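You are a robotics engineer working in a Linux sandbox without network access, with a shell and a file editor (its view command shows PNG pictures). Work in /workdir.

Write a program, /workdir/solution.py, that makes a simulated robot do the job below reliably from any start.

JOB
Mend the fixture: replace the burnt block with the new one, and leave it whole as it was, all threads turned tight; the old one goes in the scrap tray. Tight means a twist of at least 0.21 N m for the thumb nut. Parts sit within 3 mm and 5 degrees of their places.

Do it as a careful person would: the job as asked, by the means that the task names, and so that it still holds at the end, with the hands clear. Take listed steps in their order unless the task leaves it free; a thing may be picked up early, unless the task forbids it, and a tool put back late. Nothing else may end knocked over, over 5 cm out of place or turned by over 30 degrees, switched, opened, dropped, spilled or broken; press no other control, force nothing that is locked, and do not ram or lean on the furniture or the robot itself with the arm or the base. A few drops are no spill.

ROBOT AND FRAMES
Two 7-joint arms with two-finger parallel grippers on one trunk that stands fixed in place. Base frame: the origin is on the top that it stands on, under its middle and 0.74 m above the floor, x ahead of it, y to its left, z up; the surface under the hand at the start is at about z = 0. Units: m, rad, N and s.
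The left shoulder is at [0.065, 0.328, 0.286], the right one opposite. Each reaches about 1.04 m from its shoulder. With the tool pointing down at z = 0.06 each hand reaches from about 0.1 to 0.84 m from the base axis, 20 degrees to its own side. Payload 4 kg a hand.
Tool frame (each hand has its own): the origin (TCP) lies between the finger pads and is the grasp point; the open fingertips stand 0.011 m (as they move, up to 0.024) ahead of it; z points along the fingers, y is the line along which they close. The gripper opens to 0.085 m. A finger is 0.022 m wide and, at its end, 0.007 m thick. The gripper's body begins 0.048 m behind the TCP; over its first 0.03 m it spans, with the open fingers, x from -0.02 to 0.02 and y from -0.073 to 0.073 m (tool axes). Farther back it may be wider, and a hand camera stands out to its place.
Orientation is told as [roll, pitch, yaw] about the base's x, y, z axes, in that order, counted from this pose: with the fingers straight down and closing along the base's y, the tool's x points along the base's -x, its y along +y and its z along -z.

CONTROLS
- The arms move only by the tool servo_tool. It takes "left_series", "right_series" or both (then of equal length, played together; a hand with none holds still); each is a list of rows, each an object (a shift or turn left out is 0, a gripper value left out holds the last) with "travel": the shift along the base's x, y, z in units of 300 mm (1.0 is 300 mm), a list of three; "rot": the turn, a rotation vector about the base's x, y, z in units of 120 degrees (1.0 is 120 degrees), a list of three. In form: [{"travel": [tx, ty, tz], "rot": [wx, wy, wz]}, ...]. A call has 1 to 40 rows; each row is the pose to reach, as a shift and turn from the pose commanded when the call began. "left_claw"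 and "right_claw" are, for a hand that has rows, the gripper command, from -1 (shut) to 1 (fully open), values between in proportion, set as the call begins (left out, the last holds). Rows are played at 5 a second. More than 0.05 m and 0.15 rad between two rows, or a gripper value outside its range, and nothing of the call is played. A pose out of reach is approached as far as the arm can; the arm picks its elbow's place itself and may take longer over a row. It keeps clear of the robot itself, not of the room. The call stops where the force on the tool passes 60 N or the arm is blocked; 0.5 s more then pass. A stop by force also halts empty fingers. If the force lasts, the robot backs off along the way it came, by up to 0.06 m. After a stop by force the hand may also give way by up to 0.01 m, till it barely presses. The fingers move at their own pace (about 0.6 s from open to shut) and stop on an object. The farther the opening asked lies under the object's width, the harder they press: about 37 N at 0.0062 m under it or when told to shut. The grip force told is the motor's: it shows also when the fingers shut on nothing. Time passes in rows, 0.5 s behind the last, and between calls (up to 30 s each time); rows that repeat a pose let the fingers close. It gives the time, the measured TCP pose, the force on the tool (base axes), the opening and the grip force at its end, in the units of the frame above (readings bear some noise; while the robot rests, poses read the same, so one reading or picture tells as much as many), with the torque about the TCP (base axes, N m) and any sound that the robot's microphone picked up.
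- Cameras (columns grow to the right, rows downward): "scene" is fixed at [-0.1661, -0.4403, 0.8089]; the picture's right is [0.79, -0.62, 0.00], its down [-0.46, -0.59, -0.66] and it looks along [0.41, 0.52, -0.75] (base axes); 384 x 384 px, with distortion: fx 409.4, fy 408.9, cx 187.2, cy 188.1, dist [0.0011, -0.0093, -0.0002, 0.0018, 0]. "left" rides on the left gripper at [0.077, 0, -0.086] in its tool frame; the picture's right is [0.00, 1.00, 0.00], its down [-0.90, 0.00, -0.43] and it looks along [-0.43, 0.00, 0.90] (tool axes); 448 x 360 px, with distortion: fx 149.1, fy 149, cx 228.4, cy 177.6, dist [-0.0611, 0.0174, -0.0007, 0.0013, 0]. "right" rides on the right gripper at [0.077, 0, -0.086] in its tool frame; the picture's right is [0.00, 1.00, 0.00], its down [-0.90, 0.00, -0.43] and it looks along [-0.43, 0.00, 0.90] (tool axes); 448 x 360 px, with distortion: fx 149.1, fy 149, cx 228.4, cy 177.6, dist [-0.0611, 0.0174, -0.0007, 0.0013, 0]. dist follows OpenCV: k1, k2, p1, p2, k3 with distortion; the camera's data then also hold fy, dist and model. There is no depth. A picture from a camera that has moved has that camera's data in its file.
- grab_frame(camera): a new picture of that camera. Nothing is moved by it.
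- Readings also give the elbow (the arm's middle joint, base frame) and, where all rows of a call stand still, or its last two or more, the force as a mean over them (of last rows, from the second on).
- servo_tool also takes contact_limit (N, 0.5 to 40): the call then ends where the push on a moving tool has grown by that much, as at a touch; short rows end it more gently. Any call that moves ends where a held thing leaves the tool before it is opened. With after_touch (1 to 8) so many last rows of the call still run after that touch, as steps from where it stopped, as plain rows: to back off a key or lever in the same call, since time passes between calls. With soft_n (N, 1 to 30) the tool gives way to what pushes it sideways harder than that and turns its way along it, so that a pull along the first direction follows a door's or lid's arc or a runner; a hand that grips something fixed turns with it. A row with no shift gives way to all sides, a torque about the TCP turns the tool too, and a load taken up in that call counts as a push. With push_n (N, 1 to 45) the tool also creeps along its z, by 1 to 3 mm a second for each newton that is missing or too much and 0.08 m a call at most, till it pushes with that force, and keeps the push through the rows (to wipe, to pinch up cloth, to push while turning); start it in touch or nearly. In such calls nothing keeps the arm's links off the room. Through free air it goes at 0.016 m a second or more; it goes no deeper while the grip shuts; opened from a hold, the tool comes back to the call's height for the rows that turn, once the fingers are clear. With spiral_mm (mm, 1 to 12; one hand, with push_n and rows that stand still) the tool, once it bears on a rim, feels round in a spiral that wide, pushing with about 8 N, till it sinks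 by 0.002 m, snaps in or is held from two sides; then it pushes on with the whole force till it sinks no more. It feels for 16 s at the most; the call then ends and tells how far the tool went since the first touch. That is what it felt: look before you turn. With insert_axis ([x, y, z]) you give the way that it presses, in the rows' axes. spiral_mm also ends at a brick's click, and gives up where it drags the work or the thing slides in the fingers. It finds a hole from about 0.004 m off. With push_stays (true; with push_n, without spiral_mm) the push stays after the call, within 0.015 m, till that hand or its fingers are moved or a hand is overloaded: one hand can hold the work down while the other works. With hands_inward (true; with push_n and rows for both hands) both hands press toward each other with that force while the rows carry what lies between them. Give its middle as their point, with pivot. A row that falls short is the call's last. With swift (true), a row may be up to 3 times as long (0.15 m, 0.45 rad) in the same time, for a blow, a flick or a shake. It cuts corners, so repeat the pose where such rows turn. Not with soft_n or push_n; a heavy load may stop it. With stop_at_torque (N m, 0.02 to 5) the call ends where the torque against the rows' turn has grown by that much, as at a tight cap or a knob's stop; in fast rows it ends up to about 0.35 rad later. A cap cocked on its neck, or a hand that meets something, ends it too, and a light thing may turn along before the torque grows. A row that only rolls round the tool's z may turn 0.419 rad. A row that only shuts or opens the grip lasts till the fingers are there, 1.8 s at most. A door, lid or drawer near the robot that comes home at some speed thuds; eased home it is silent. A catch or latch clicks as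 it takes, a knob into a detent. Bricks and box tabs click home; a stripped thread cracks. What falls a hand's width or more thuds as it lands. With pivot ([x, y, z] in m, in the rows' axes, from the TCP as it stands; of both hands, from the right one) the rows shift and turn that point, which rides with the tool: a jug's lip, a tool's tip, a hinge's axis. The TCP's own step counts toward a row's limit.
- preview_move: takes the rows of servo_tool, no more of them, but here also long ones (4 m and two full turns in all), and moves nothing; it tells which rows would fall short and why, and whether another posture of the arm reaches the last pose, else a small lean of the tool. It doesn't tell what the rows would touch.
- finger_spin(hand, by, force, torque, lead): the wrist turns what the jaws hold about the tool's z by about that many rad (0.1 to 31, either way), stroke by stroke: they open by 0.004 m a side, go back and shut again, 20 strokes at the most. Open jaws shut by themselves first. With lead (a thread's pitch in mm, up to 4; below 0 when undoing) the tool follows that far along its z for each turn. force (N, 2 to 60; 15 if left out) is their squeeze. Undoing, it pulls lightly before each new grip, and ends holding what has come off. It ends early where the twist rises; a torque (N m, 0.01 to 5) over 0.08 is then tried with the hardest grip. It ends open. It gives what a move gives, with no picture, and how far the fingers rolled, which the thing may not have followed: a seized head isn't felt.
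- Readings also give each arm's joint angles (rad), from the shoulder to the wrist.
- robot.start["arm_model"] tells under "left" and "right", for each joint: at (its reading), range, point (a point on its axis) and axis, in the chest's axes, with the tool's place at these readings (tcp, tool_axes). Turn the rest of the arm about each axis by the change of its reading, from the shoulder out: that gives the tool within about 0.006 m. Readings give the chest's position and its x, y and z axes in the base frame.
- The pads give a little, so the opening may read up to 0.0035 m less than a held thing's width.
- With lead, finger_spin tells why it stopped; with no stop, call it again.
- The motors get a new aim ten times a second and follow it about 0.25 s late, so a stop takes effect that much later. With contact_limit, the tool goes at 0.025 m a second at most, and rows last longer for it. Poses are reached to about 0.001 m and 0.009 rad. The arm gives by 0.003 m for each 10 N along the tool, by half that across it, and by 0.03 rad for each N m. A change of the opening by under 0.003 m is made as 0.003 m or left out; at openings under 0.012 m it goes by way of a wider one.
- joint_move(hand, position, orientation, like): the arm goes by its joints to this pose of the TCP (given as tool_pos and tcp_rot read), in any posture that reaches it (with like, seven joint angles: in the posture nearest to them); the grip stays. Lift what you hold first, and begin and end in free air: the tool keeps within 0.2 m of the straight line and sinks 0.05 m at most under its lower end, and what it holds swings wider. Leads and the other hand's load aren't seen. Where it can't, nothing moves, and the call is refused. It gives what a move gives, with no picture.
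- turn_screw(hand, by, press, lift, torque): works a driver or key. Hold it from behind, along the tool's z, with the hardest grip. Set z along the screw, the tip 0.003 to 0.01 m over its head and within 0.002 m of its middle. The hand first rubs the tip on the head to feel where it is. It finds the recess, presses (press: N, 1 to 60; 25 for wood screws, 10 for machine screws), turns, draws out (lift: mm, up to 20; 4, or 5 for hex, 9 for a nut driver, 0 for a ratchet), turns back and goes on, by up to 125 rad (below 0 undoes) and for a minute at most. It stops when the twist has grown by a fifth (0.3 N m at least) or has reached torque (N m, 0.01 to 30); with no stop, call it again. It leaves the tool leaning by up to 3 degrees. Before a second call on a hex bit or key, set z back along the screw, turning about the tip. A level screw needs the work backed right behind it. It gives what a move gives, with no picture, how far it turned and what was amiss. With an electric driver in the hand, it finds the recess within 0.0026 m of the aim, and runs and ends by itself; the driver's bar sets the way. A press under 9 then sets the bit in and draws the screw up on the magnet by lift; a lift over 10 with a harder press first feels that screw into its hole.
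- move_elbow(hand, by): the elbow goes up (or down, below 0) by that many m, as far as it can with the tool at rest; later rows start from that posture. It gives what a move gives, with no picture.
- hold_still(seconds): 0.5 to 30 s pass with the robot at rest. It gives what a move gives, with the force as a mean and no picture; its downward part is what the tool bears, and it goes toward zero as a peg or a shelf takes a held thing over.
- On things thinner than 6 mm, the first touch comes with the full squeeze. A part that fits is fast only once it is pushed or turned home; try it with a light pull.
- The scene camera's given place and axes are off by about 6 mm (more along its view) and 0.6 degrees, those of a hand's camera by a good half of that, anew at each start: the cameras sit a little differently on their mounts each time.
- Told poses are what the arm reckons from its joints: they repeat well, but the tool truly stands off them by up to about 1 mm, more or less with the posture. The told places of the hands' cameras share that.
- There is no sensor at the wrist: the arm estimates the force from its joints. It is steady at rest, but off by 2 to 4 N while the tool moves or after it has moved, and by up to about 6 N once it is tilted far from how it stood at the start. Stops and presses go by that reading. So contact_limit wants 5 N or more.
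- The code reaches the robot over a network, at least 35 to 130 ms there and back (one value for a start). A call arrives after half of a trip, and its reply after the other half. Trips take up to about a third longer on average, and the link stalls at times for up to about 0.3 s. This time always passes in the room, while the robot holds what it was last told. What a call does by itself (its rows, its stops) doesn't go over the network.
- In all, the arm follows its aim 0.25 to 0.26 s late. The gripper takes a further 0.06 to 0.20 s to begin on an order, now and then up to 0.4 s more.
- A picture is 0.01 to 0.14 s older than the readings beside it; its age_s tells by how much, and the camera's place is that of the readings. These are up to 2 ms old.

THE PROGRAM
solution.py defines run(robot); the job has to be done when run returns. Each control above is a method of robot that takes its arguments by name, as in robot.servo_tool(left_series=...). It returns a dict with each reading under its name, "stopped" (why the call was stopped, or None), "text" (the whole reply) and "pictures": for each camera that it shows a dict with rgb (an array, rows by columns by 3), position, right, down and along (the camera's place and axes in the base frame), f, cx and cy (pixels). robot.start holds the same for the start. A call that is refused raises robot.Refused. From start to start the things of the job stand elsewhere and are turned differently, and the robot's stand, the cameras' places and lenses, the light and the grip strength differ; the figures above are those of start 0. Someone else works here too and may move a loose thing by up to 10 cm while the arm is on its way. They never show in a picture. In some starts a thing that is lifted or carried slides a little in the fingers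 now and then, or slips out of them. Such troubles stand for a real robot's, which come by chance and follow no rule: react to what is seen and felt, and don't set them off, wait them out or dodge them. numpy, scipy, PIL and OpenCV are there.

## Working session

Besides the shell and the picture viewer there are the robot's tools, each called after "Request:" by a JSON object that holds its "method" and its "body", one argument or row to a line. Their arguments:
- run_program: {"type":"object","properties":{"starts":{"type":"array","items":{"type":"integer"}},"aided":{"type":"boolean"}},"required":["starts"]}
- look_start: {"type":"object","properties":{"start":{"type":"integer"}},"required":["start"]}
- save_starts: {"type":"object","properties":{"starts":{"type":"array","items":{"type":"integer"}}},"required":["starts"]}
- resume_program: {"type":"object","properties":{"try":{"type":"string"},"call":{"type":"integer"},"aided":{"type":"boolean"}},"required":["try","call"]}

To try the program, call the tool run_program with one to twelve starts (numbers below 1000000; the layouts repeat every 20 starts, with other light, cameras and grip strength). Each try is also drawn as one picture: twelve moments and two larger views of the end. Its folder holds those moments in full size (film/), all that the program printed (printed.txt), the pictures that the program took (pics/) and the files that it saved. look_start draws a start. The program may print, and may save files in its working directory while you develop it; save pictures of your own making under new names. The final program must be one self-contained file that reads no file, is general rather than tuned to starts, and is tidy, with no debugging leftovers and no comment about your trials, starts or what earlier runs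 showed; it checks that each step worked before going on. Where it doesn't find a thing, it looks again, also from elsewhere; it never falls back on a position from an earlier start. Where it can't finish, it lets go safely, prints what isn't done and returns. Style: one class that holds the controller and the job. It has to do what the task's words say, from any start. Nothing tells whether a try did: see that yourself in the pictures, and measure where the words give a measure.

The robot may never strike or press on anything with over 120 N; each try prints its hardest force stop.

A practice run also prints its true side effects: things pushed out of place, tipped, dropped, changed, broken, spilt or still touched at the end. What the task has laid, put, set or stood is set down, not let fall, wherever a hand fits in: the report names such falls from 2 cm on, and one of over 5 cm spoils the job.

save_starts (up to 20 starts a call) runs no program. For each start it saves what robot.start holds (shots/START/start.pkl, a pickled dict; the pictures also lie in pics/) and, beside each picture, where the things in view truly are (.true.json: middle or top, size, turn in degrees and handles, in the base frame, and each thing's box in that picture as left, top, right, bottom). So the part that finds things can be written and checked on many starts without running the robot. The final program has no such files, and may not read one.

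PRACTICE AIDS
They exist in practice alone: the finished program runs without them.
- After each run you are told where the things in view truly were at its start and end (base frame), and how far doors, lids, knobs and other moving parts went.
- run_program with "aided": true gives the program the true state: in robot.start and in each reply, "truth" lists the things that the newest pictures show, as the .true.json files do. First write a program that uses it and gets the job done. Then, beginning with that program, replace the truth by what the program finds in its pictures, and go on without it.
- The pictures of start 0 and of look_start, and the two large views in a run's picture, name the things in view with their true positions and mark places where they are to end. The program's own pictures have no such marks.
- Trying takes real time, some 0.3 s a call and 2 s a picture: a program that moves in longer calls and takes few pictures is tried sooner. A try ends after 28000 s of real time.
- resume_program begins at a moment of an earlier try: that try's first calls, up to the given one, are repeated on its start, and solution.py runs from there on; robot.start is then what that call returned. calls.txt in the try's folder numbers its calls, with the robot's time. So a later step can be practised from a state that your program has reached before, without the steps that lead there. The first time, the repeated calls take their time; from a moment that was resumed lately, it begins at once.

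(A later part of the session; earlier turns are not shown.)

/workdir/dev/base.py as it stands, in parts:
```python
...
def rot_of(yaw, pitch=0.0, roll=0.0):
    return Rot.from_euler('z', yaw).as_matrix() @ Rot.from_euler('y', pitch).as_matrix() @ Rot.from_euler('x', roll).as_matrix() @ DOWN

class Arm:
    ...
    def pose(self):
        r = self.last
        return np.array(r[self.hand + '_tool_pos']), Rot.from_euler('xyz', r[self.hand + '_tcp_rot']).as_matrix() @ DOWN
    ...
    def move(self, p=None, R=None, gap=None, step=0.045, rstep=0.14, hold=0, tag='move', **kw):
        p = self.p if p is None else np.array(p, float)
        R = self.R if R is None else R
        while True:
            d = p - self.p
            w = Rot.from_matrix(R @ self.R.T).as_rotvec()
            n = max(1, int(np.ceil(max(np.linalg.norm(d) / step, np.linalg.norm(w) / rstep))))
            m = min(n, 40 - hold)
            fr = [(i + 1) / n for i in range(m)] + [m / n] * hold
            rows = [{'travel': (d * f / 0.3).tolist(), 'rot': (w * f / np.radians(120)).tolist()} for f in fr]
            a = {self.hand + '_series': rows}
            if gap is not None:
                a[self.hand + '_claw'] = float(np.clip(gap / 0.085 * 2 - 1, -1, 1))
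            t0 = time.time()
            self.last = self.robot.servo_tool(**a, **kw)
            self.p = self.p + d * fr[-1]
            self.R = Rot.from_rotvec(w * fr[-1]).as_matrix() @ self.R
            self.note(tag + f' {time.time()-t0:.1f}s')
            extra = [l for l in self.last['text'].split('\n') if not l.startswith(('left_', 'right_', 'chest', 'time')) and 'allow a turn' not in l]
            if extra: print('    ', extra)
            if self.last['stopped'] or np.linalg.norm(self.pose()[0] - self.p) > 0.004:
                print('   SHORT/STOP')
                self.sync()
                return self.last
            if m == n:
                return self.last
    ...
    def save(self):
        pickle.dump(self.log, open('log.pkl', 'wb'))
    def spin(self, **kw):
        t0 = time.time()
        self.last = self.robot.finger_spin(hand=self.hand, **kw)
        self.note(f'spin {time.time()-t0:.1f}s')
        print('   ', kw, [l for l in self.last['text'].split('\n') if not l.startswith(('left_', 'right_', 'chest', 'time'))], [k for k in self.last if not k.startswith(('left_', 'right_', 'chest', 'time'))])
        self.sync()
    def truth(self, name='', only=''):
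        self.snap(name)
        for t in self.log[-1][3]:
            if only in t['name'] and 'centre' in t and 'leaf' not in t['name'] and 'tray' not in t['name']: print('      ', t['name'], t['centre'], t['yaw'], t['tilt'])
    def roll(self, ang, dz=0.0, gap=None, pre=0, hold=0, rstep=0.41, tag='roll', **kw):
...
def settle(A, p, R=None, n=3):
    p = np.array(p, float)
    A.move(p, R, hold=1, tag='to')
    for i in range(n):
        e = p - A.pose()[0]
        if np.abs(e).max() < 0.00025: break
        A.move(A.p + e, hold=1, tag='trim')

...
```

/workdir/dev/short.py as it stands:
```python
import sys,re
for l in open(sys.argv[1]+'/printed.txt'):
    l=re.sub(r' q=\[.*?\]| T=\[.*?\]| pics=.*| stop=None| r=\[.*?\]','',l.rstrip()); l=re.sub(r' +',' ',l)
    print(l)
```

```bash
cd /workdir && python3 dev/short.py runs/011_start0 | grep -n "" | sed -n '60,140p' | cut -c1-220; sed -n '325,350p' runs/011_start0/calls.txt; python3 -c "
import json
for t in json.load(open('shots/0/pics/000_scene.true.json'))['things']: print(t)"
```

```text
60:move 0.6s t=605.9 p=[0.1009, 0.1505, 0.0625] cmd=[0.1, 0.15, 0.0625] F=[0.0, -1.9, 0.5] gap=0.0416 f=0.0
61:move 0.6s t=606.9 p=[0.0999, 0.1506, 0.0327] cmd=[0.1, 0.15, 0.0325] F=[0.5, -1.9, 0.3] gap=0.0416 f=0.0
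62:grip 0.9s t=608.2 p=[0.1, 0.1507, 0.0328] cmd=[0.1, 0.15, 0.0325] F=[0.2, -2.0, 0.3] gap=0.026 f=29.1
63:move 2.2s t=610.0 p=[0.1001, 0.15, 0.1404] cmd=[0.1, 0.15, 0.14] F=[1.0, -1.7, -1.6] gap=0.026 f=28.2
64:move 1.6s t=611.3 p=[0.2046, 0.1303, 0.125] cmd=[0.205, 0.13, 0.125] F=[-0.3, -0.1, -0.9] gap=0.026 f=29.3
65: bridge bar [0.205, 0.13, 0.103] -90.0 0
66:move 1.1s t=612.1 p=[0.2055, 0.1315, 0.1129] cmd=[0.206, 0.131, 0.113] F=[-0.3, -1.6, -1.8] gap=0.026 f=28.3
67:sink 1.3s t=613.1 p=[0.205, 0.1312, 0.1061] cmd=[0.206, 0.131, 0.1063] F=[-1.4, -1.6, -1.0] gap=0.026 f=28.5
68:True
69:move 1.0s t=613.9 p=[0.2052, 0.1314, 0.1003] cmd=[0.205, 0.1312, 0.1] F=[-1.4, -1.9, -1.2] gap=0.026 f=28.9
70:sink 1.3s t=614.9 p=[0.2052, 0.1313, 0.0967] cmd=[0.205, 0.1312, 0.0943] F=[-1.3, -2.2, 2.9] gap=0.026 f=29.0
71:spiral 0.0013 t=620.6 p=[0.2052, 0.1313, 0.0967] cmd=[0.205, 0.1312, 0.0943] F=[-1.8, -2.2, 4.9] gap=0.026 f=29.4
72:spiral 0.0024 t=626.1 p=[0.2049, 0.1313, 0.0938] cmd=[0.205, 0.1312, 0.0943] F=[-1.4, -3.7, -1.9] gap=0.026 f=28.6
73:True
74:move 1.6s t=626.9 p=[0.2045, 0.1314, 0.0927] cmd=[0.2049, 0.1313, 0.092] F=[0.2, -3.4, -0.1] gap=0.026 f=28.4
75: ins 2.1s t=628.1 p=[0.2053, 0.1308, 0.0867] cmd=[0.205, 0.13, 0.0855] F=[0.1, -1.1, 0.2] gap=0.026 f=28.9
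76:move 1.8s t=629.3 p=[0.2047, 0.1302, 0.0856] cmd=[0.205, 0.13, 0.0855] F=[0.6, -0.8, 0.7] gap=0.0421 f=0.0
77: bridge bar [0.206, 0.13, 0.065] -90.0 0
78:move 0.9s t=630.3 p=[0.2051, 0.13, 0.1409] cmd=[0.205, 0.13, 0.14] F=[0.5, -1.0, -0.7] gap=0.0421 f=0.0
79:move 1.3s t=631.9 p=[0.1896, 0.2804, 0.1401] cmd=[0.19, 0.28, 0.14] F=[0.1, -1.4, -0.1] gap=0.0453 f=0.0
80: thumb nut [0.19, 0.28, 0.008] -5.0 0
81: thumb nut [0.251, 0.28, 0.008] 6.0 0
82:move 1.1s t=633.1 p=[0.1902, 0.28, 0.0557] cmd=[0.19, 0.28, 0.0555] F=[-0.4, -0.9, -0.5] gap=0.0453 f=0.0
83:move 0.9s t=634.0 p=[0.1898, 0.2799, 0.0254] cmd=[0.19, 0.28, 0.0255] F=[-1.1, -1.3, -1.3] gap=0.0453 f=0.0
84:grip 2.1s t=635.9 p=[0.1896, 0.2807, 0.0266] cmd=[0.19, 0.28, 0.0255] F=[-1.3, -1.7, 0.7] gap=0.0297 f=36.2
85:move 2.3s t=637.7 p=[0.1899, 0.2806, 0.1406] cmd=[0.19, 0.28, 0.14] F=[-0.2, -2.1, -0.1] gap=0.0297 f=36.2
86:move 1.3s t=638.9 p=[0.2048, 0.1901, 0.1207] cmd=[0.205, 0.19, 0.12] F=[0.1, -0.6, 0.0] gap=0.0297 f=36.0
87: thumb nut [0.205, 0.189, 0.101] -5.0 0
88: thumb nut [0.251, 0.28, 0.008] 6.0 0
89:off (0, 0) 1.2s t=640.0 p=[0.2044, 0.19, 0.1168] cmd=[0.205, 0.19, 0.117] F=[-1.5, -1.9, -0.2] gap=0.0297 f=36.3
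90: ins 2.2s t=641.7 p=[0.2048, 0.1909, 0.1101] cmd=[0.205, 0.19, 0.108] F=[-0.2, -1.8, 3.1] gap=0.0297 f=36.1
91: thumb nut [0.205, 0.19, 0.091] -6.0 0
92: thumb nut [0.251, 0.28, 0.008] 6.0 0
93: out 1.2s t=642.8 p=[0.2047, 0.191, 0.1179] cmd=[0.205, 0.19, 0.117] F=[-0.2, -2.2, -2.0] gap=0.0297 f=36.2
94:off (1, 0) 1.0s t=643.8 p=[0.2058, 0.1908, 0.1173] cmd=[0.206, 0.19, 0.117] F=[-1.0, -1.6, -1.4] gap=0.0297 f=36.1
95: ins 1.5s t=645.5 p=[0.2048, 0.1908, 0.1103] cmd=[0.206, 0.19, 0.108] F=[-2.2, -1.2, 3.5] gap=0.0297 f=35.8
96: thumb nut [0.205, 0.19, 0.091] -6.0 0
97: thumb nut [0.251, 0.28, 0.008] 6.0 0
98: out 1.0s t=646.7 p=[0.2061, 0.19, 0.1167] cmd=[0.206, 0.19, 0.117] F=[-0.9, -1.9, -0.6] gap=0.0297 f=35.8
99:off (2, 0) 1.1s t=647.7 p=[0.207, 0.1904, 0.1177] cmd=[0.207, 0.19, 0.117] F=[0.7, -2.0, -1.6] gap=0.0297 f=36.0
100: ins 1.7s t=649.5 p=[0.2073, 0.1908, 0.1149] cmd=[0.207, 0.19, 0.108] F=[-2.0, -4.8, 10.1] gap=0.0297 f=36.2
101: SHORT/STOP
102: thumb nut [0.207, 0.19, 0.096] -6.0 0
103: thumb nut [0.251, 0.28, 0.008] 6.0 0
104: out 1.0s t=650.4 p=[0.2072, 0.1908, 0.1149] cmd=[0.2073, 0.1908, 0.117] F=[-0.8, -1.9, 6.1] gap=0.0297 f=36.2
105:off (0, 1) 1.2s t=651.3 p=[0.2071, 0.1909, 0.1149] cmd=[0.205, 0.191, 0.117] F=[1.5, -2.1, 5.9] gap=0.0297 f=35.6
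106: ins 2.1s t=653.1 p=[0.2073, 0.192, 0.1129] cmd=[0.205, 0.191, 0.108] F=[0.4, -4.6, 16.4] gap=0.0297 f=34.9
107: SHORT/STOP
108: thumb nut [0.207, 0.191, 0.095] -8.0 4
109: thumb nut [0.251, 0.28, 0.008] 6.0 0
110: out 0.9s t=653.9 p=[0.2071, 0.1922, 0.1125] cmd=[0.2073, 0.192, 0.117] F=[1.1, -1.4, 9.9] gap=0.0297 f=34.5
111: SHORT/STOP
112:off (0, 2) 1.0s t=654.9 p=[0.2043, 0.1914, 0.1109] cmd=[0.205, 0.192, 0.117] F=[2.3, 1.8, -0.8] gap=0.0297 f=34.0
113: SHORT/STOP
114: ins 1.1s t=656.1 p=[0.2048, 0.1912, 0.1083] cmd=[0.2043, 0.1914, 0.108] F=[3.1, -0.3, 1.2] gap=0.0292 f=33.6
115: thumb nut [0.205, 0.19, 0.091] -11.0 0
116: thumb nut [0.251, 0.28, 0.008] 6.0 0
117: out 1.3s t=657.1 p=[0.2025, 0.1898, 0.1156] cmd=[0.2043, 0.1914, 0.117] F=[-0.9, -2.2, -1.6] gap=0.0292 f=33.5
118:move 0.9s t=658.1 p=[0.2031, 0.189, 0.1168] cmd=[0.205, 0.19, 0.117] F=[-0.5, -1.4, -1.7] gap=0.0292 f=32.8
119:roll 3.8s t=661.0 p=[0.2034, 0.1895, 0.1164] cmd=[0.205, 0.19, 0.117] F=[-0.7, -2.4, -2.0] gap=0.0292 f=32.6
120: ins 3.0s t=662.7 p=[0.203, 0.1894, 0.1126] cmd=[0.205, 0.19, 0.1085] F=[-2.3, -2.1, 7.3] gap=0.0288 f=32.6
121: SHORT/STOP
122: thumb nut [0.203, 0.191, 0.095] 166.0 1
123: thumb nut [0.251, 0.28, 0.008] 6.0 0
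124:do 2.9s t=664.6 p=[0.2033, 0.1915, 0.1123] cmd=[0.203, 0.1894, 0.1123] F=[-0.7, -1.1, 8.0] gap=0.0276 f=29.1
125: thumb nut [0.204, 0.192, 0.096] 67.0 3
126: thumb nut [0.251, 0.28, 0.008] 6.0 0
127:pull 1.3s t=665.7 p=[0.2037, 0.1892, 0.1116] cmd=[0.203, 0.1894, 0.1163] F=[0.8, 0.1, 2.0] gap=0.0276 f=29.0
128: SHORT/STOP
129:relax 1.3s t=666.6 p=[0.2019, 0.1888, 0.1121] cmd=[0.203, 0.1894, 0.1123] F=[-0.2, -1.0, -0.9] gap=0.0276 f=28.7
130:do 2.6s t=668.3 p=[0.2023, 0.1891, 0.112] cmd=[0.203, 0.1894, 0.112] F=[-1.4, -2.6, 0.6] gap=0.0276 f=28.7
131: thumb nut [0.203, 0.189, 0.096] -24.0 4
132: thumb nut [0.251, 0.28, 0.008] 6.0 0
133:pull 1.3s t=669.3 p=[0.2025, 0.1892, 0.116] cmd=[0.203, 0.1894, 0.116] F=[0.0, -1.9, -0.2] gap=0.0276 f=28.4
134:relax 1.3s t=670.3 p=[0.2025, 0.189, 0.1122] cmd=[0.203, 0.1894, 0.112] F=[1.0, -0.8, -0.7] gap=0.0276 f=28.6
135:do 3.2s t=672.4 p=[0.2025, 0.1891, 0.112] cmd=[0.203, 0.1894, 0.1117] F=[0.1, -2.3, 0.1] gap=0.0276 f=29.3
136: thumb nut [0.202, 0.189, 0.095] -113.0 3
137: thumb nut [0.251, 0.28, 0.008] 6.0 0
138:pull 1.2s t=673.5 p=[0.203, 0.1895, 0.1152] cmd=[0.203, 0.1894, 0.1157] F=[0.7, -2.5, -1.0] gap=0.0276 f=28.8
139:relax 1.3s t=674.5 p=[0.2026, 0.1893, 0.112] cmd=[0.203, 0.1894, 0.1117] F=[1.5, -1.3, -0.2] gap=0.0276 f=29.4
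140:back 4.5s t=679.3 p=[0.2029, 0.1901, 0.1115] cmd=[0.203, 0.1894, 0.1117] F=[0.5, -1.9, 0.2] gap=0.0421 f=0.2
325 597.9 s servo_tool
326 600.7 s servo_tool
327 602.6 s servo_tool
328 602.7 s grab_frame
329 603.7 s servo_tool
330 604.9 s servo_tool
331 604.9 s grab_frame
332 605.9 s servo_tool
333 606.9 s servo_tool
334 608.2 s servo_tool
335 610.0 s servo_tool
336 611.3 s servo_tool
337 611.3 s grab_frame
338 612.1 s servo_tool
339 613.1 s servo_tool
340 613.9 s servo_tool
341 614.9 s servo_tool
342 620.6 s servo_tool
343 626.1 s servo_tool
344 626.9 s servo_tool
345 628.1 s servo_tool
346 629.3 s servo_tool
347 629.4 s grab_frame
348 630.3 s servo_tool
349 631.9 s servo_tool
350 631.9 s grab_frame
{'name': 'new block', 'centre': [0.192, -0.017, 0.013], 'size': [0.048, 0.03, 0.025], 'yaw': 38.0, 'tilt': 0, 'foot_top_z': [0.0, 0.025], 'box': [189, 230, 205, 252]}
{'name': 'nest plate', 'centre': [0.205, 0.13, 0.033], 'size': [0.152, 0.056, 0.01], 'yaw': -90.0, 'tilt': 0, 'foot_top_z': [0.028, 0.038], 'box': [138, 177, 191, 220]}
{'name': 'bridge bar', 'centre': [0.205, 0.13, 0.065], 'size': [0.152, 0.026, 0.022], 'yaw': -90.0, 'tilt': 0, 'foot_top_z': [0.054, 0.076], 'box': [141, 168, 186, 207]}
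{'name': 'white sleeve', 'centre': [0.205, 0.19, 0.051], 'size': [0.02, 0.02, 0.03], 'yaw': -90.0, 'tilt': 0, 'foot_top_z': [0.036, 0.066], 'box': [146, 176, 153, 183]}
{'name': 'white sleeve', 'centre': [0.205, 0.07, 0.051], 'size': [0.02, 0.02, 0.03], 'yaw': -90.0, 'tilt': 0, 'foot_top_z': [0.036, 0.066], 'box': [174, 204, 182, 212]}
{'name': 'thumb nut', 'centre': [0.205, 0.19, 0.083], 'size': [0.03, 0.03, 0.015], 'yaw': -90.0, 'tilt': 0, 'foot_top_z': [0.076, 0.091], 'box': [143, 162, 155, 172]}
{'name': 'thumb nut', 'centre': [0.205, 0.07, 0.083], 'size': [0.03, 0.03, 0.015], 'yaw': -90.0, 'tilt': 0, 'foot_top_z': [0.076, 0.091], 'box': [172, 189, 184, 201]}
{'name': 'burnt block', 'centre': [0.205, 0.13, 0.025], 'size': [0.048, 0.03, 0.025], 'yaw': -90.0, 'tilt': 0, 'foot_top_z': [0.012, 0.037]}
{'name': 'scrap tray', 'top': [0.145, -0.2, 0.004], 'size': [0.124, 0.094], 'yaw': -93.0}
{'name': 'fixture leaflet', 'centre': [0.5, 0.174, 0.133], 'size': [0.42, 0.193, 0.265], 'yaw': -84.0, 'tilt': 0, 'foot_top_z': [0.0, 0.265], 'box': [164, 28, 322, 201]}
{'name': 'scrap tray', 'centre': [0.145, -0.2, 0.014], 'size': [0.13, 0.1, 0.028], 'yaw': -93.0, 'tilt': 0, 'foot_top_z': [0.0, 0.028], 'box': [199, 272, 252, 337]}
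```

View /workdir/start0/pics/000_scene.png

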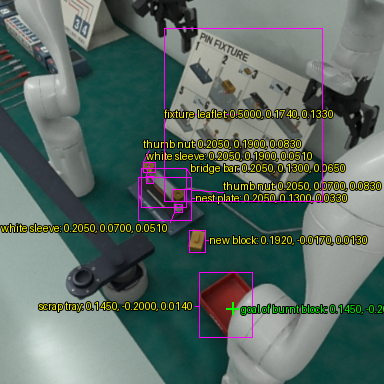

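```bash
cd /workdir && sed -n '350,360p' runs/011_start0/calls.txt && python3 - <<'E'
import re
s=open('dev/base.py').read()
s=s.replace("""            if self.last['stopped'] or np.linalg.norm(self.pose()[0] - self.p) > 0.004:
                print('   SHORT/STOP')""","""            if self.last['stopped'] or 'out of reach' in self.last['text']:
                print('   SHORT/STOP')""")
open('dev/base.py','w').write(s)
E
cat dev/base.py > solution.py; cat >> solution.py <<'E'

def run(robot):
    robot.start = robot.hold_still(seconds=0.5)
    A = Arm(robot, 'right')
    Y = rot_of(-np.pi / 2)
    A.p = np.array([0.205, 0.19, 0.12]); A.R = Y
    A.truth('hover', 'nut')
    A.roll(np.pi)
    A.truth('hover', 'nut')
    settle(A, [0.205, 0.19, 0.118])
    A.move([A.p[0], A.p[1], 0.1075], step=0.002, hold=1, tag='  ins')
    A.truth('nut on', 'nut')
    if A.pose()[0][2] > 0.112: return A.save()
    S = 1.5 * np.pi
    for i in range(3):
        A.roll(-S / 3, dz=-0.00125 / 4, tag='do')
        A.truth('nut on', 'nut')
        p = A.p.copy()
        A.move(p + [0, 0, 0.005], hold=1, tag='pull')
        A.truth('nut pulled', 'nut')
        A.move(p, hold=1, tag='relax')
    A.move(A.p + [0, 0, 0.0015], hold=1, tag='ease')
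    for i in range(10):
        A.roll(S, gap=0.042, pre=1, tag='back')
        A.roll(0, gap=0.026, tag='grip')
        A.roll(-S, dz=-0.00125 * 0.75, tag='do', stop_at_torque=0.15, rstep=0.3)
        A.truth('nut on', 'nut')
        if A.last['stopped']: break
    A.spin(by=1.5, lead=1.25, torque=0.35)
    A.truth('nut on', 'nut')
    A.save()
E
```

```text
350 631.9 s grab_frame
351 633.1 s servo_tool
352 634.0 s servo_tool
353 635.9 s servo_tool
354 637.7 s servo_tool
355 638.9 s servo_tool
356 639.0 s grab_frame
357 640.0 s servo_tool
358 641.7 s servo_tool
359 641.8 s grab_frame
360 642.8 s servo_tool
```

Request:
{"method": "resume_program", "body": {
  "try": "011_start0",
  "call": 355,
  "aided": true
}}

```text
start 0: the program ran to its end; ended at 649 s after 9 calls; force stops 0; side effects: none; picture: runs/012_start0/film.png
truly, at the start (base frame, m): new block middle [0.192, -0.017, 0.013], turned 38.0 degrees; nest plate middle [0.205, 0.13, 0.033], turned -90.0 degrees; bridge bar middle [0.205, 0.13, 0.065], turned -90.0 degrees; white sleeve middle [0.205, 0.19, 0.051], turned -90.0 degrees; white sleeve middle [0.205, 0.07, 0.051], turned -90.0 degrees; thumb nut middle [0.205, 0.19, 0.083], turned -90.0 degrees; thumb nut middle [0.205, 0.07, 0.083], turned -90.0 degrees; burnt block middle [0.205, 0.13, 0.025], turned -90.0 degrees; scrap tray top [0.145, -0.2, 0.004], turned -93.0 degrees; fixture leaflet middle [0.5, 0.174, 0.133], turned -84.0 degrees; scrap tray middle [0.145, -0.2, 0.014], turned -93.0 degrees
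truly, at the end (base frame, m): new block middle [0.205, 0.13, 0.025], turned 89.0 degrees; nest plate middle [0.205, 0.13, 0.033], turned -90.0 degrees; bridge bar middle [0.1, 0.15, 0.011], turned -90.0 degrees; white sleeve middle [0.3, 0.0, 0.015], turned -147.0 degrees; white sleeve middle [0.271, -0.06, 0.015], turned -90.0 degrees; thumb nut middle [0.19, 0.28, 0.008], turned -5.0 degrees; thumb nut middle [0.251, 0.28, 0.008], turned 6.0 degrees; burnt block middle [0.145, -0.19, 0.017], turned -88.0 degrees; scrap tray top [0.145, -0.2, 0.004], turned -93.0 degrees; fixture leaflet middle [0.5, 0.174, 0.133], turned -84.0 degrees; scrap tray middle [0.145, -0.2, 0.014], turned -93.0 degrees
       thumb nut [0.19, 0.28, 0.008] -5.0 0
       thumb nut [0.251, 0.28, 0.008] 6.0 0
roll 3.0s          t=641.9 p=[0.295, 0.0096, 0.1345] cmd=[0.205, 0.19, 0.12] r=[0.002, 0.0, 1.576] F=[0.6, -0.5, -0.5] T=[0.26, -0.06, 0.07] gap=0.0221 f=0.1 q=[0.185, 1.112, -1.566, 1.85, 1.126, 1.443, 2.714] stop=None pics=[]
       thumb nut [0.19, 0.28, 0.008] -5.0 0
       thumb nut [0.251, 0.28, 0.008] 6.0 0
to 0.8s            t=643.0 p=[0.295, 0.0096, 0.1326] cmd=[0.205, 0.19, 0.118] r=[0.002, 0.0, 1.576] F=[1.3, -1.0, -0.1] T=[0.28, 0.05, -0.03] gap=0.0221 f=0.0 q=[0.187, 1.114, -1.562, 1.852, 1.129, 1.44, 2.712] stop=None pics=[]
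trim 2.1s          t=645.5 p=[0.2053, 0.1908, 0.119] cmd=[0.115, 0.3704, 0.1034] r=[0.002, 0.002, 1.576] F=[-0.1, -2.1, -0.6] T=[0.41, -0.09, -0.05] gap=0.0221 f=0.0 q=[0.717, 1.189, -1.41, 1.401, 1.164, 1.487, 2.646] stop=None pics=[]
trim 0.8s          t=646.5 p=[0.2049, 0.1899, 0.118] cmd=[0.1147, 0.3696, 0.1024] r=[0.002, 0.002, 1.576] F=[0.4, -2.1, 0.3] T=[0.38, 0.04, -0.03] gap=0.0221 f=0.0 q=[0.717, 1.189, -1.41, 1.407, 1.164, 1.485, 2.642] stop=None pics=[]
  ins 1.6s         t=648.6 p=[0.2048, 0.1895, 0.1212] cmd=[0.1147, 0.3696, 0.1075] r=[0.002, 0.002, 1.576] F=[1.2, -2.1, -0.3] T=[0.44, 0.17, -0.02] gap=0.0221 f=0.0 q=[0.717, 1.183, -1.412, 1.405, 1.159, 1.489, 2.646] stop=None pics=[]
       thumb nut [0.19, 0.28, 0.008] -5.0 0
       thumb nut [0.251, 0.28, 0.008] 6.0 0
```

```bash
cd /workdir && python3 dev/short.py runs/006_start0 | head -70 | cut -c1-200; cat runs/012_start0/calls.txt | tail -12
```

```text
move 1.1s t=204.4 p=[0.2048, 0.1898, 0.1201] cmd=[0.205, 0.19, 0.12] F=[1.3, -1.5, -0.6] gap=0.0297 f=17.0
move 3.7s t=207.4 p=[0.2054, 0.1897, 0.1201] cmd=[0.205, 0.19, 0.12] F=[-1.1, -1.0, -0.5] gap=0.0297 f=17.2
move 4.5s t=210.4 p=[0.2049, 0.1897, 0.1206] cmd=[0.205, 0.19, 0.12] F=[0.3, -0.7, -0.9] gap=0.0297 f=17.1
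lift 1.2s t=211.5 p=[0.2052, 0.1897, 0.1404] cmd=[0.205, 0.19, 0.14] F=[0.0, -0.4, -1.0] gap=0.0297 f=17.4
 thumb nut [0.205, 0.189, 0.122] -5.0 0
 thumb nut [0.205, 0.07, 0.083] -90.0 0
move 1.9s t=212.9 p=[0.1899, 0.2794, 0.1398] cmd=[0.19, 0.28, 0.14] F=[0.0, -2.0, 0.2] gap=0.0297 f=17.2
move 1.4s t=214.0 p=[0.1893, 0.2807, 0.0326] cmd=[0.19, 0.28, 0.0315] F=[-0.1, -1.3, -0.5] gap=0.0297 f=17.1
down 2.3s t=215.6 p=[0.1901, 0.2802, 0.0256] cmd=[0.19, 0.28, 0.0245] F=[0.1, -3.0, 1.7] gap=0.0297 f=16.9
 thumb nut [0.19, 0.28, 0.008] -5.0 0
 thumb nut [0.205, 0.07, 0.083] -90.0 0
open 1.5s t=217.1 p=[0.1902, 0.2803, 0.0246] cmd=[0.19, 0.28, 0.0245] F=[0.0, -1.9, 0.6] gap=0.0449 f=0.1
up 0.7s t=218.0 p=[0.1906, 0.2801, 0.0661] cmd=[0.19, 0.28, 0.0655] F=[-0.2, -1.8, 0.0] gap=0.0449 f=0.1
 thumb nut [0.19, 0.28, 0.008] -5.0 0
 thumb nut [0.205, 0.07, 0.083] -90.0 0
up 0.7s t=219.0 p=[0.1894, 0.2793, 0.1401] cmd=[0.19, 0.28, 0.14] F=[0.7, -1.0, -0.2] gap=0.0449 f=0.0
move 2.7s t=221.4 p=[0.2045, 0.0709, 0.1402] cmd=[0.205, 0.07, 0.14] F=[0.5, -1.3, -0.5] gap=0.0421 f=0.0
move 1.4s t=222.9 p=[0.2054, 0.0698, 0.1019] cmd=[0.205, 0.07, 0.1015] F=[0.8, -1.8, 0.8] gap=0.0421 f=0.1
back 1.3s t=224.6 p=[0.2052, 0.0698, 0.1018] cmd=[0.205, 0.07, 0.1015] F=[-0.4, -2.6, 1.1] gap=0.0421 f=0.0
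grip 1.6s t=225.8 p=[0.205, 0.0699, 0.1019] cmd=[0.205, 0.07, 0.1015] F=[0.4, -2.5, -0.3] gap=0.0299 f=32.4
undo 10.2s t=230.0 p=[0.2053, 0.0693, 0.1027] cmd=[0.205, 0.07, 0.1024] F=[-1.9, -2.8, 0.2] gap=0.0299 f=32.7
back 6.3s t=234.7 p=[0.2055, 0.0709, 0.1031] cmd=[0.205, 0.07, 0.1024] F=[0.1, -1.7, 0.3] gap=0.0421 f=0.0
grip 2.0s t=235.7 p=[0.2051, 0.0702, 0.1026] cmd=[0.205, 0.07, 0.1024] F=[-1.1, -1.5, -0.3] gap=0.0299 f=17.9
undo 10.2s t=239.8 p=[0.2055, 0.0691, 0.103] cmd=[0.205, 0.07, 0.1034] F=[-4.3, -4.0, 0.8] gap=0.0299 f=17.0
back 6.9s t=245.3 p=[0.2051, 0.0702, 0.1038] cmd=[0.205, 0.07, 0.1034] F=[0.3, -2.3, -0.6] gap=0.0421 f=0.1
grip 1.8s t=246.2 p=[0.2053, 0.07, 0.1037] cmd=[0.205, 0.07, 0.1034] F=[0.3, -2.3, -0.3] gap=0.0299 f=17.9
undo 8.9s t=250.4 p=[0.2053, 0.0689, 0.104] cmd=[0.205, 0.07, 0.1043] F=[-1.7, -5.8, -0.3] gap=0.0299 f=17.6
back 6.6s t=255.8 p=[0.2048, 0.0698, 0.1044] cmd=[0.205, 0.07, 0.1043] F=[0.5, -1.4, -1.3] gap=0.0421 f=0.2
grip 1.4s t=257.0 p=[0.2059, 0.0699, 0.1042] cmd=[0.205, 0.07, 0.1043] F=[0.4, 0.1, 0.3] gap=0.0299 f=17.1
undo 7.2s t=261.1 p=[0.2053, 0.0688, 0.105] cmd=[0.205, 0.07, 0.1052] F=[-2.8, -6.0, -0.1] gap=0.0299 f=17.0
back 5.8s t=266.5 p=[0.2059, 0.0698, 0.1054] cmd=[0.205, 0.07, 0.1052] F=[0.7, -0.4, 0.2] gap=0.0421 f=0.0
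grip 1.7s t=267.5 p=[0.2057, 0.0699, 0.1051] cmd=[0.205, 0.07, 0.1052] F=[-0.2, -0.5, 0.6] gap=0.0299 f=17.4
undo 7.0s t=271.5 p=[0.2054, 0.0691, 0.1058] cmd=[0.205, 0.07, 0.1062] F=[-3.7, -5.7, 0.5] gap=0.0299 f=17.2
back 5.2s t=276.5 p=[0.2055, 0.0706, 0.106] cmd=[0.205, 0.07, 0.1062] F=[1.0, -0.9, -0.1] gap=0.0421 f=0.0
grip 1.2s t=277.4 p=[0.2054, 0.0702, 0.1065] cmd=[0.205, 0.07, 0.1062] F=[1.0, -1.7, -0.3] gap=0.0299 f=17.4
undo 6.9s t=281.5 p=[0.2053, 0.069, 0.1068] cmd=[0.205, 0.07, 0.1071] F=[-4.4, -4.1, 0.4] gap=0.0299 f=17.4
back 6.1s t=286.5 p=[0.2052, 0.0704, 0.1075] cmd=[0.205, 0.07, 0.1071] F=[0.8, -1.2, 0.3] gap=0.0421 f=0.1
grip 1.3s t=287.6 p=[0.2053, 0.0701, 0.1073] cmd=[0.205, 0.07, 0.1071] F=[0.3, -1.0, 0.9] gap=0.0297 f=17.2
undo 6.9s t=291.7 p=[0.2054, 0.0695, 0.1077] cmd=[0.205, 0.07, 0.1081] F=[-3.9, -4.6, -0.1] gap=0.0297 f=16.8
back 5.7s t=297.3 p=[0.2052, 0.0702, 0.1087] cmd=[0.205, 0.07, 0.1081] F=[-0.6, -2.2, 0.2] gap=0.0421 f=0.0
grip 1.7s t=298.2 p=[0.2054, 0.07, 0.1086] cmd=[0.205, 0.07, 0.1081] F=[-0.6, -2.2, 0.3] gap=0.0297 f=17.5
undo 6.4s t=302.4 p=[0.2059, 0.0693, 0.1092] cmd=[0.205, 0.07, 0.109] F=[-2.5, -4.0, 0.8] gap=0.0297 f=16.9
back 5.2s t=307.4 p=[0.2057, 0.0702, 0.1092] cmd=[0.205, 0.07, 0.109] F=[-0.5, -0.7, 0.0] gap=0.0416 f=0.0
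grip 1.3s t=308.4 p=[0.2058, 0.0699, 0.109] cmd=[0.205, 0.07, 0.109] F=[-0.3, -0.9, 0.4] gap=0.0297 f=17.3
undo 7.0s t=312.5 p=[0.2059, 0.0698, 0.111] cmd=[0.205, 0.07, 0.1099] F=[-2.4, -4.1, 0.5] gap=0.0297 f=17.7
pull 1.5s t=313.6 p=[0.2061, 0.0703, 0.113] cmd=[0.205, 0.07, 0.1129] F=[0.6, -1.4, -1.1] gap=0.0297 f=17.2
 thumb nut [0.19, 0.28, 0.008] -5.0 0
 thumb nut [0.206, 0.071, 0.095] -174.0 1
move 1.1s t=314.5 p=[0.2057, 0.0699, 0.12] cmd=[0.205, 0.07, 0.12] F=[0.2, -0.8, -1.0] gap=0.0297 f=17.3
roll 4.6s t=317.2 p=[0.2055, 0.0704, 0.1208] cmd=[0.205, 0.07, 0.12] F=[1.6, -2.6, -1.4] gap=0.0297 f=17.1
lift 1.5s t=318.3 p=[0.205, 0.07, 0.1399] cmd=[0.205, 0.07, 0.14] F=[-1.5, 0.0, -1.2] gap=0.0297 f=17.5
 thumb nut [0.19, 0.28, 0.008] -5.0 0
 thumb nut [0.206, 0.069, 0.122] 6.0 1
move 2.5s t=320.1 p=[0.2499, 0.2802, 0.1401] cmd=[0.25, 0.28, 0.14] F=[0.3, -1.9, -0.9] gap=0.0297 f=17.5
move 2.2s t=321.6 p=[0.2506, 0.2795, 0.032] cmd=[0.25, 0.28, 0.0315] F=[1.8, -0.7, -1.8] gap=0.0297 f=16.9
down 2.1s t=323.1 p=[0.2506, 0.2795, 0.0251] cmd=[0.25, 0.28, 0.0245] F=[0.9, -1.7, 1.5] gap=0.0297 f=17.3
 thumb nut [0.19, 0.28, 0.008] -5.0 0
 thumb nut [0.251, 0.279, 0.008] 6.0 1
open 1.4s t=324.6 p=[0.2503, 0.28, 0.0249] cmd=[0.25, 0.28, 0.0245] F=[1.0, -2.0, -0.5] gap=0.0449 f=0.0
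up 0.7s t=325.4 p=[0.2507, 0.2796, 0.0654] cmd=[0.25, 0.28, 0.0655] F=[0.4, -2.4, -0.5] gap=0.0449 f=0.0
 thumb nut [0.19, 0.28, 0.008] -5.0 0
 thumb nut [0.251, 0.28, 0.008] 6.0 0
up 0.9s t=326.4 p=[0.2505, 0.2799, 0.1404] cmd=[0.25, 0.28, 0.14] F=[0.5, -0.6, -0.6] gap=0.0449 f=0.2
move 1.4s t=328.6 p=[0.2056, 0.1302, 0.1395] cmd=[0.205, 0.13, 0.14] F=[-0.2, -0.6, 0.2] gap=0.0421 f=0.0
 new block [0.192, -0.017, 0.013] 38.0 0
 nest plate [0.205, 0.13, 0.033] -90.0 0
 bridge bar [0.205, 0.13, 0.065] -90.0 0
 white sleeve [0.205, 0.19, 0.051] -90.0 0
 white sleeve [0.205, 0.07, 0.051] -90.0 0
 thumb nut [0.19, 0.28, 0.008] -5.0 0
353 634.2 s servo_tool
354 636.1 s servo_tool
355 637.3 s servo_tool
356 638.4 s hold_still
357 638.4 s grab_frame
358 641.9 s servo_tool
359 642.0 s grab_frame
360 643.0 s servo_tool
361 645.5 s servo_tool
362 646.5 s servo_tool
363 648.6 s servo_tool
364 648.7 s grab_frame
```

```bash
cd /workdir && cat dev/base.py > solution.py; cat >> solution.py <<'E'

def run(robot):
    print('wall', time.time())
    A = Arm(robot, 'right')
    Y = rot_of(-np.pi / 2)
    tr = [t for t in robot.start['truth'] if 'nut' in t['name']]
    c = np.array(min(tr, key=lambda t: t['centre'][1])['centre'])
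    x, y = c[:2]
    A.move([0.3, y, 0.25], Y, gap=0.042)
    A.move([x, y, 0.14])
    A.move([x, y, 0.1015])
    S = 1.5 * np.pi
    for i in range(12):
        A.roll(0, gap=0.02 if i == 0 else 0.026, tag='grip')
        A.roll(S, dz=0.00125 * 0.75, tag='undo')
        if i >= 8:
            p = A.p.copy()
            A.move(p + [0, 0, 0.005], hold=1, tag='pull')
            if A.pose()[0][2] > p[2] + 0.0035: break
            A.move(p, tag='relax')
        A.roll(0, gap=0.042, tag='open')
        A.roll(-S, tag='back', swift=bool(i % 2), rstep=0.41 + 0.8 * (i % 2))
    A.move([x, y, 0.125])
    A.truth('hover', 'nut')
    settle(A, [x, y, 0.118])
    A.move([A.p[0], A.p[1], 0.1075], step=0.002, hold=1, tag='  ins')
    A.truth('nut on', 'nut')
    if A.pose()[0][2] > 0.112: return A.save()
    for i in range(3):
        A.roll(-S / 3, dz=-0.00125 / 4, tag='do')
        A.truth('nut on', 'nut')
        p = A.p.copy()
        A.move(p + [0, 0, 0.006], hold=1, tag='pull')
        A.truth('nut pulled', 'nut')
        A.move(p, hold=1, tag='relax')
    A.move(A.p + [0, 0, 0.0015], hold=1, tag='ease')
    for i in range(10):
        A.roll(0, gap=0.042, tag='open')
        A.roll(S, tag='back')
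        A.roll(0, gap=0.026, tag='grip')
        A.roll(-S, dz=-0.00125 * 0.75, tag='do', stop_at_torque=0.15, rstep=0.3)
        A.truth('nut on', 'nut')
        if A.last['stopped']: break
    A.spin(by=1.5, lead=1.25, torque=0.35)
    A.truth('nut on', 'nut')
    A.save()
    print('wall', time.time())
E
```

```text
(no output)
```

Request:
{"method": "run_program", "body": {
  "starts": [0,20],
  "aided": true
}}

```text
start 0: the program crashed; ended at 23 s after 11 calls; force stops 0; side effects: none; picture: runs/013_start0/film.png
truly, at the start (base frame, m): new block middle [0.192, -0.017, 0.013], turned 38.0 degrees; nest plate middle [0.205, 0.13, 0.033], turned -90.0 degrees; bridge bar middle [0.205, 0.13, 0.065], turned -90.0 degrees; white sleeve middle [0.205, 0.19, 0.051], turned -90.0 degrees; white sleeve middle [0.205, 0.07, 0.051], turned -90.0 degrees; thumb nut middle [0.205, 0.19, 0.083], turned -90.0 degrees; thumb nut middle [0.205, 0.07, 0.083], turned -90.0 degrees; burnt block middle [0.205, 0.13, 0.025], turned -90.0 degrees; scrap tray top [0.145, -0.2, 0.004], turned -93.0 degrees; fixture leaflet middle [0.5, 0.174, 0.133], turned -84.0 degrees; scrap tray middle [0.145, -0.2, 0.014], turned -93.0 degrees
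truly, at the end (base frame, m): new block middle [0.192, -0.017, 0.013], turned 38.0 degrees; nest plate middle [0.205, 0.13, 0.033], turned -90.0 degrees; bridge bar middle [0.205, 0.13, 0.065], turned -90.0 degrees; white sleeve middle [0.205, 0.19, 0.051], turned -90.0 degrees; white sleeve middle [0.205, 0.07, 0.051], turned -90.0 degrees; thumb nut middle [0.205, 0.19, 0.083], turned -90.0 degrees; thumb nut middle [0.205, 0.07, 0.085], turned 44.0 degrees; scrap tray top [0.145, -0.2, 0.004], turned -93.0 degrees; scrap tray middle [0.145, -0.2, 0.014], turned -93.0 degrees; fixture leaflet middle [0.5, 0.174, 0.133], turned -84.0 degrees
, -2.2, 1.2] T=[0.16, -0.13, 0.0] gap=0.0299 f=31.9 q=[0.998, 0.572, -0.321, 1.862, 0.257, 0.75, 0.113] stop=None pics=[]
undo 11.5s         t=11.2 p=[0.2052, 0.07, 0.1019] cmd=[0.205, 0.07, 0.1024] r=[-0.002, 0.0, 2.358] F=[1.6, 1.0, 0.0] T=[0.37, 0.08, 0.19] gap=0.0299 f=31.5 q=[0.592, 1.642, -2.047, 1.852, 1.508, 2.049, 3.06] stop=None pics=[]
     ['right hand out of reach, approached as far as the arm can: row 11 (row 11: joint 6, 7 at its end (1 is at the shoulder); short by 0.001 m and 0.384 rad)']
open 1.9s          t=12.2 p=[0.2051, 0.0691, 0.1028] cmd=[0.205, 0.07, 0.1024] r=[-0.002, 0.0, 2.36] F=[-0.2, -1.2, -0.1] T=[0.23, -0.07, 0.0] gap=0.0416 f=0.1 q=[0.592, 1.641, -2.047, 1.854, 1.504, 2.047, 3.056] stop=None pics=[]
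back 3.6s          t=16.2 p=[0.2047, 0.0696, 0.1029] cmd=[0.205, 0.07, 0.1024] r=[0.002, 0.004, -2.352] F=[-0.2, -0.6, 0.2] T=[-0.04, -0.1, -0.05] gap=0.0416 f=0.1 q=[1.88, 0.73, 1.019, 1.902, -0.764, 0.956, 0.291] stop=None pics=[]
grip 1.3s          t=17.2 p=[0.2045, 0.0697, 0.1025] cmd=[0.205, 0.07, 0.1024] r=[0.0, 0.003, -2.351] F=[-0.4, -1.2, 2.1] T=[0.06, -0.07, 0.07] gap=0.0299 f=17.7 q=[1.876, 0.728, 1.016, 1.902, -0.764, 0.955, 0.293] stop=None pics=[]
undo 10.1s         t=21.8 p=[0.2052, 0.0699, 0.1028] cmd=[0.205, 0.07, 0.1034] r=[-0.002, -0.004, 2.358] F=[-1.7, 0.9, 1.1] T=[0.41, 0.0, -0.03] gap=0.0299 f=17.6 q=[0.59, 1.641, -2.049, 1.854, 1.504, 2.046, 3.058] stop=None pics=[]
open 1.5s          t=23.0 p=[0.2047, 0.0695, 0.103] cmd=[0.205, 0.07, 0.1034] r=[-0.004, 0.005, 2.358] F=[0.6, -1.1, 0.5] T=[0.2, -0.03, 0.07] gap=0.0421 f=0.1 q=[0.593, 1.634, -2.042, 1.852, 1.501, 2.046, 3.054] stop=None pics=[]
Traceback (most recent call last):
  File "solution.py", line 130, in run
    A.roll(-S, tag='back', swift=bool(i % 2), rstep=0.41 + 0.8 * (i % 2))
    ~~~~~~^^^^^^^^^^^^^^^^^^^^^^^^^^^^^^^^^^^^^^^^^^^^^^^^^^^^^^^^^^^^^^^
  File "solution.py", line 77, in roll
    self.last = self.robot.servo_tool(**a, **kw)
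                ~~~~~~~~~~~~~~~~~~~~~^^^^^^^^^^^
Refused: row 1 steps farther than a row can; nothing moved

start 20: the program crashed; ended at 22 s after 11 calls; force stops 0; side effects: none; picture: runs/013_start20/film.png
truly, at the start (base frame, m): new block middle [0.192, -0.017, 0.013], turned 38.0 degrees; nest plate middle [0.205, 0.13, 0.033], turned -90.0 degrees; bridge bar middle [0.205, 0.13, 0.065], turned -90.0 degrees; white sleeve middle [0.205, 0.19, 0.051], turned -90.0 degrees; white sleeve middle [0.205, 0.07, 0.051], turned -90.0 degrees; thumb nut middle [0.205, 0.19, 0.083], turned -90.0 degrees; thumb nut middle [0.205, 0.07, 0.083], turned -90.0 degrees; scrap tray top [0.145, -0.2, 0.004], turned -93.0 degrees; fixture leaflet middle [0.5, 0.174, 0.133], turned -84.0 degrees
truly, at the end (base frame, m): new block middle [0.192, -0.017, 0.013], turned 38.0 degrees; nest plate middle [0.205, 0.13, 0.033], turned -90.0 degrees; bridge bar middle [0.205, 0.13, 0.065], turned -90.0 degrees; white sleeve middle [0.205, 0.19, 0.051], turned -90.0 degrees; white sleeve middle [0.205, 0.07, 0.051], turned -90.0 degrees; thumb nut middle [0.205, 0.19, 0.083], turned -90.0 degrees; thumb nut middle [0.205, 0.07, 0.085], turned 44.0 degrees; scrap tray top [0.145, -0.2, 0.004], turned -93.0 degrees; scrap tray middle [0.145, -0.2, 0.014], turned -93.0 degrees; fixture leaflet middle [0.5, 0.174, 0.133], turned -84.0 degrees
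=[0.04, -0.03, -0.22] gap=0.03 f=35.6 q=[1.183, 0.543, -0.052, 1.874, 0.042, 0.726, 0.311] stop=None pics=[]
undo 9.1s          t=10.6 p=[0.205, 0.07, 0.1024] cmd=[0.205, 0.07, 0.1024] r=[-0.002, -0.002, 2.363] F=[-1.2, -1.5, 0.6] T=[0.12, -0.05, -0.04] gap=0.03 f=35.2 q=[0.592, 1.642, -2.047, 1.852, 1.506, 2.047, 3.063] stop=None pics=[]
     ['right hand out of reach, approached as far as the arm can: row 11 (row 11: joint 6, 7 at its end (1 is at the shoulder); short by 0.001 m and 0.384 rad)']
open 1.8s          t=11.5 p=[0.2051, 0.07, 0.1025] cmd=[0.205, 0.07, 0.1024] r=[-0.002, -0.002, 2.363] F=[0.3, -0.5, -0.2] T=[-0.03, -0.02, -0.12] gap=0.0415 f=0.1 q=[0.592, 1.641, -2.047, 1.852, 1.506, 2.046, 3.063] stop=None pics=[]
back 3.7s          t=15.5 p=[0.2042, 0.0705, 0.1026] cmd=[0.205, 0.07, 0.1024] r=[-0.003, 0.002, -2.353] F=[0.3, -1.2, -0.3] T=[-0.02, 0.12, -0.21] gap=0.0415 f=0.1 q=[1.876, 0.73, 1.018, 1.901, -0.77, 0.962, 0.297] stop=None pics=[]
grip 1.6s          t=16.7 p=[0.2049, 0.0701, 0.1023] cmd=[0.205, 0.07, 0.1024] r=[-0.003, 0.001, -2.351] F=[0.1, -0.4, -0.7] T=[0.0, 0.05, -0.19] gap=0.03 f=18.5 q=[1.873, 0.728, 1.014, 1.902, -0.768, 0.958, 0.3] stop=None pics=[]
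undo 10.0s         t=21.2 p=[0.2051, 0.0698, 0.1031] cmd=[0.205, 0.07, 0.1034] r=[-0.002, -0.004, 2.362] F=[-4.8, -1.7, -1.0] T=[0.24, -0.05, -0.18] gap=0.03 f=18.5 q=[0.59, 1.641, -2.049, 1.852, 1.504, 2.046, 3.063] stop=None pics=[]
open 1.2s          t=22.2 p=[0.2051, 0.0697, 0.1036] cmd=[0.205, 0.07, 0.1034] r=[-0.002, -0.004, 2.363] F=[-0.2, -1.2, -0.8] T=[0.36, 0.11, -0.31] gap=0.042 f=0.1 q=[0.59, 1.637, -2.047, 1.852, 1.503, 2.044, 3.061] stop=None pics=[]
Traceback (most recent call last):
  File "solution.py", line 130, in run
    A.roll(-S, tag='back', swift=bool(i % 2), rstep=0.41 + 0.8 * (i % 2))
    ~~~~~~^^^^^^^^^^^^^^^^^^^^^^^^^^^^^^^^^^^^^^^^^^^^^^^^^^^^^^^^^^^^^^^
  File "solution.py", line 77, in roll
    self.last = self.robot.servo_tool(**a, **kw)
                ~~~~~~~~~~~~~~~~~~~~~^^^^^^^^^^^
Refused: row 1 steps farther than a row can; nothing moved
```

```bash
cd /workdir && head -1 runs/013_start0/printed.txt; head -1 runs/013_start20/printed.txt; ls -la --time-style=full-iso runs/013_start0 runs/013_start20; cat runs/013_start0/printed.txt | cut -c1-260 | head
```

```text
wall 1798396033.569327
wall 1798396033.576799
runs/013_start0:
total 868
drwxr-xr-x  4 agent agent   4096 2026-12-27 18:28:06.240560994 +0000 .
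drwxr-xr-x 15 agent agent   4096 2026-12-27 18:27:12.100559016 +0000 ..
-rw-r--r--  1 agent agent    197 1970-01-01 00:00:00.000000000 +0000 calls.txt
drwxr-xr-x  2 agent agent   4096 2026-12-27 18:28:06.228560994 +0000 film
-rw-r--r--  1 agent agent 854491 1970-01-01 00:00:00.000000000 +0000 film.png
drwxr-xr-x  2 agent agent   4096 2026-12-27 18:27:12.714334105 +0000 pics
-rw-r--r--  1 agent agent   3321 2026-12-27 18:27:51.452990246 +0000 printed.txt
-rw-r--r--  1 agent agent   7170 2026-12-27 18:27:12.104828132 +0000 solution.py

runs/013_start20:
total 880
drwxr-xr-x  4 agent agent   4096 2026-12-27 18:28:03.768560904 +0000 .
drwxr-xr-x 15 agent agent   4096 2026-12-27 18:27:12.100559016 +0000 ..
-rw-r--r--  1 agent agent    197 1970-01-01 00:00:00.000000000 +0000 calls.txt
drwxr-xr-x  2 agent agent   4096 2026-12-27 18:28:03.752560904 +0000 film
-rw-r--r--  1 agent agent 866630 1970-01-01 00:00:00.000000000 +0000 film.png
drwxr-xr-x  2 agent agent   4096 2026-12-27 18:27:12.698186296 +0000 pics
-rw-r--r--  1 agent agent   3327 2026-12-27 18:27:48.672560352 +0000 printed.txt
-rw-r--r--  1 agent agent   7170 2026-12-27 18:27:12.049787635 +0000 solution.py
wall 1798396033.569327
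move 2.4s          t=3.0 p=[0.2995, 0.0699, 0.2493] cmd=[0.3, 0.07, 0.25] r=[0.0, -0.005, -1.571] F=[-1.4, -0.5, -0.1] T=[0.17, -0.36, 0.04] gap=0.0421 f=0.1 q=[0.801, 0.452, -0.349, 1.496, 0.162, 1.227, 0.398] stop=None pics=[]
move 1.4s          t=4.5 p=[0.2046, 0.0698, 0.1393] cmd=[0.205, 0.07, 0.14] r=[0.002, -0.003, -1.568] F=[1.7, -2.2, 1.7] T=[0.41, 0.15, -0.08] gap=0.0421 f=0.0 q=[0.981, 0.506, -0.344, 1.82, 0.223, 0.857, 0.141] stop=None pics=[]
move 0.8s          t=5.3 p=[0.2047, 0.0709, 0.1018] cmd=[0.205, 0.07, 0.1015] r=[0.002, -0.003, -1.568] F=[-0.2, -1.5, 1.5] T=[0.35, -0.1, -0.02] gap=0.0421 f=0.2 q=[1.0, 0.572, -0.321, 1.861, 0.257, 0.75, 0.112] stop=None pics=[]
grip 2.5s          t=6.4 p=[0.205, 0.0697, 0.1013] cmd=[0.205, 0.07, 0.1015] r=[0.0, -0.003, -1.568] F=[-0.9, -2.2, 1.2] T=[0.16, -0.13, 0.0] gap=0.0299 f=31.9 q=[0.998, 0.572, -0.321, 1.862, 0.257, 0.75, 0.113] stop=None pics=[]
undo 11.5s         t=11.2 p=[0.2052, 0.07, 0.1019] cmd=[0.205, 0.07, 0.1024] r=[-0.002, 0.0, 2.358] F=[1.6, 1.0, 0.0] T=[0.37, 0.08, 0.19] gap=0.0299 f=31.5 q=[0.592, 1.642, -2.047, 1.852, 1.508, 2.049, 3.06] stop=None pics=[]
     ['right hand out of reach, approached as far as the arm can: row 11 (row 11: joint 6, 7 at its end (1 is at the shoulder); short by 0.001 m and 0.384 rad)']
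open 1.9s          t=12.2 p=[0.2051, 0.0691, 0.1028] cmd=[0.205, 0.07, 0.1024] r=[-0.002, 0.0, 2.36] F=[-0.2, -1.2, -0.1] T=[0.23, -0.07, 0.0] gap=0.0416 f=0.1 q=[0.592, 1.641, -2.047, 1.854, 1.504, 2.047, 3.056] stop=None pics=[]
back 3.6s          t=16.2 p=[0.2047, 0.0696, 0.1029] cmd=[0.205, 0.07, 0.1024] r=[0.002, 0.004, -2.352] F=[-0.2, -0.6, 0.2] T=[-0.04, -0.1, -0.05] gap=0.0416 f=0.1 q=[1.88, 0.73, 1.019, 1.902, -0.764, 0.956, 0.291] stop=None pics=[]
grip 1.3s          t=17.2 p=[0.2045, 0.0697, 0.1025] cmd=[0.205, 0.07, 0.1024] r=[0.0, 0.003, -2.351] F=[-0.4, -1.2, 2.1] T=[0.06, -0.07, 0.07] gap=0.0299 f=17.7 q=[1.876, 0.728, 1.016, 1.902, -0.764, 0.955, 0.293] stop=None pics=[]
```

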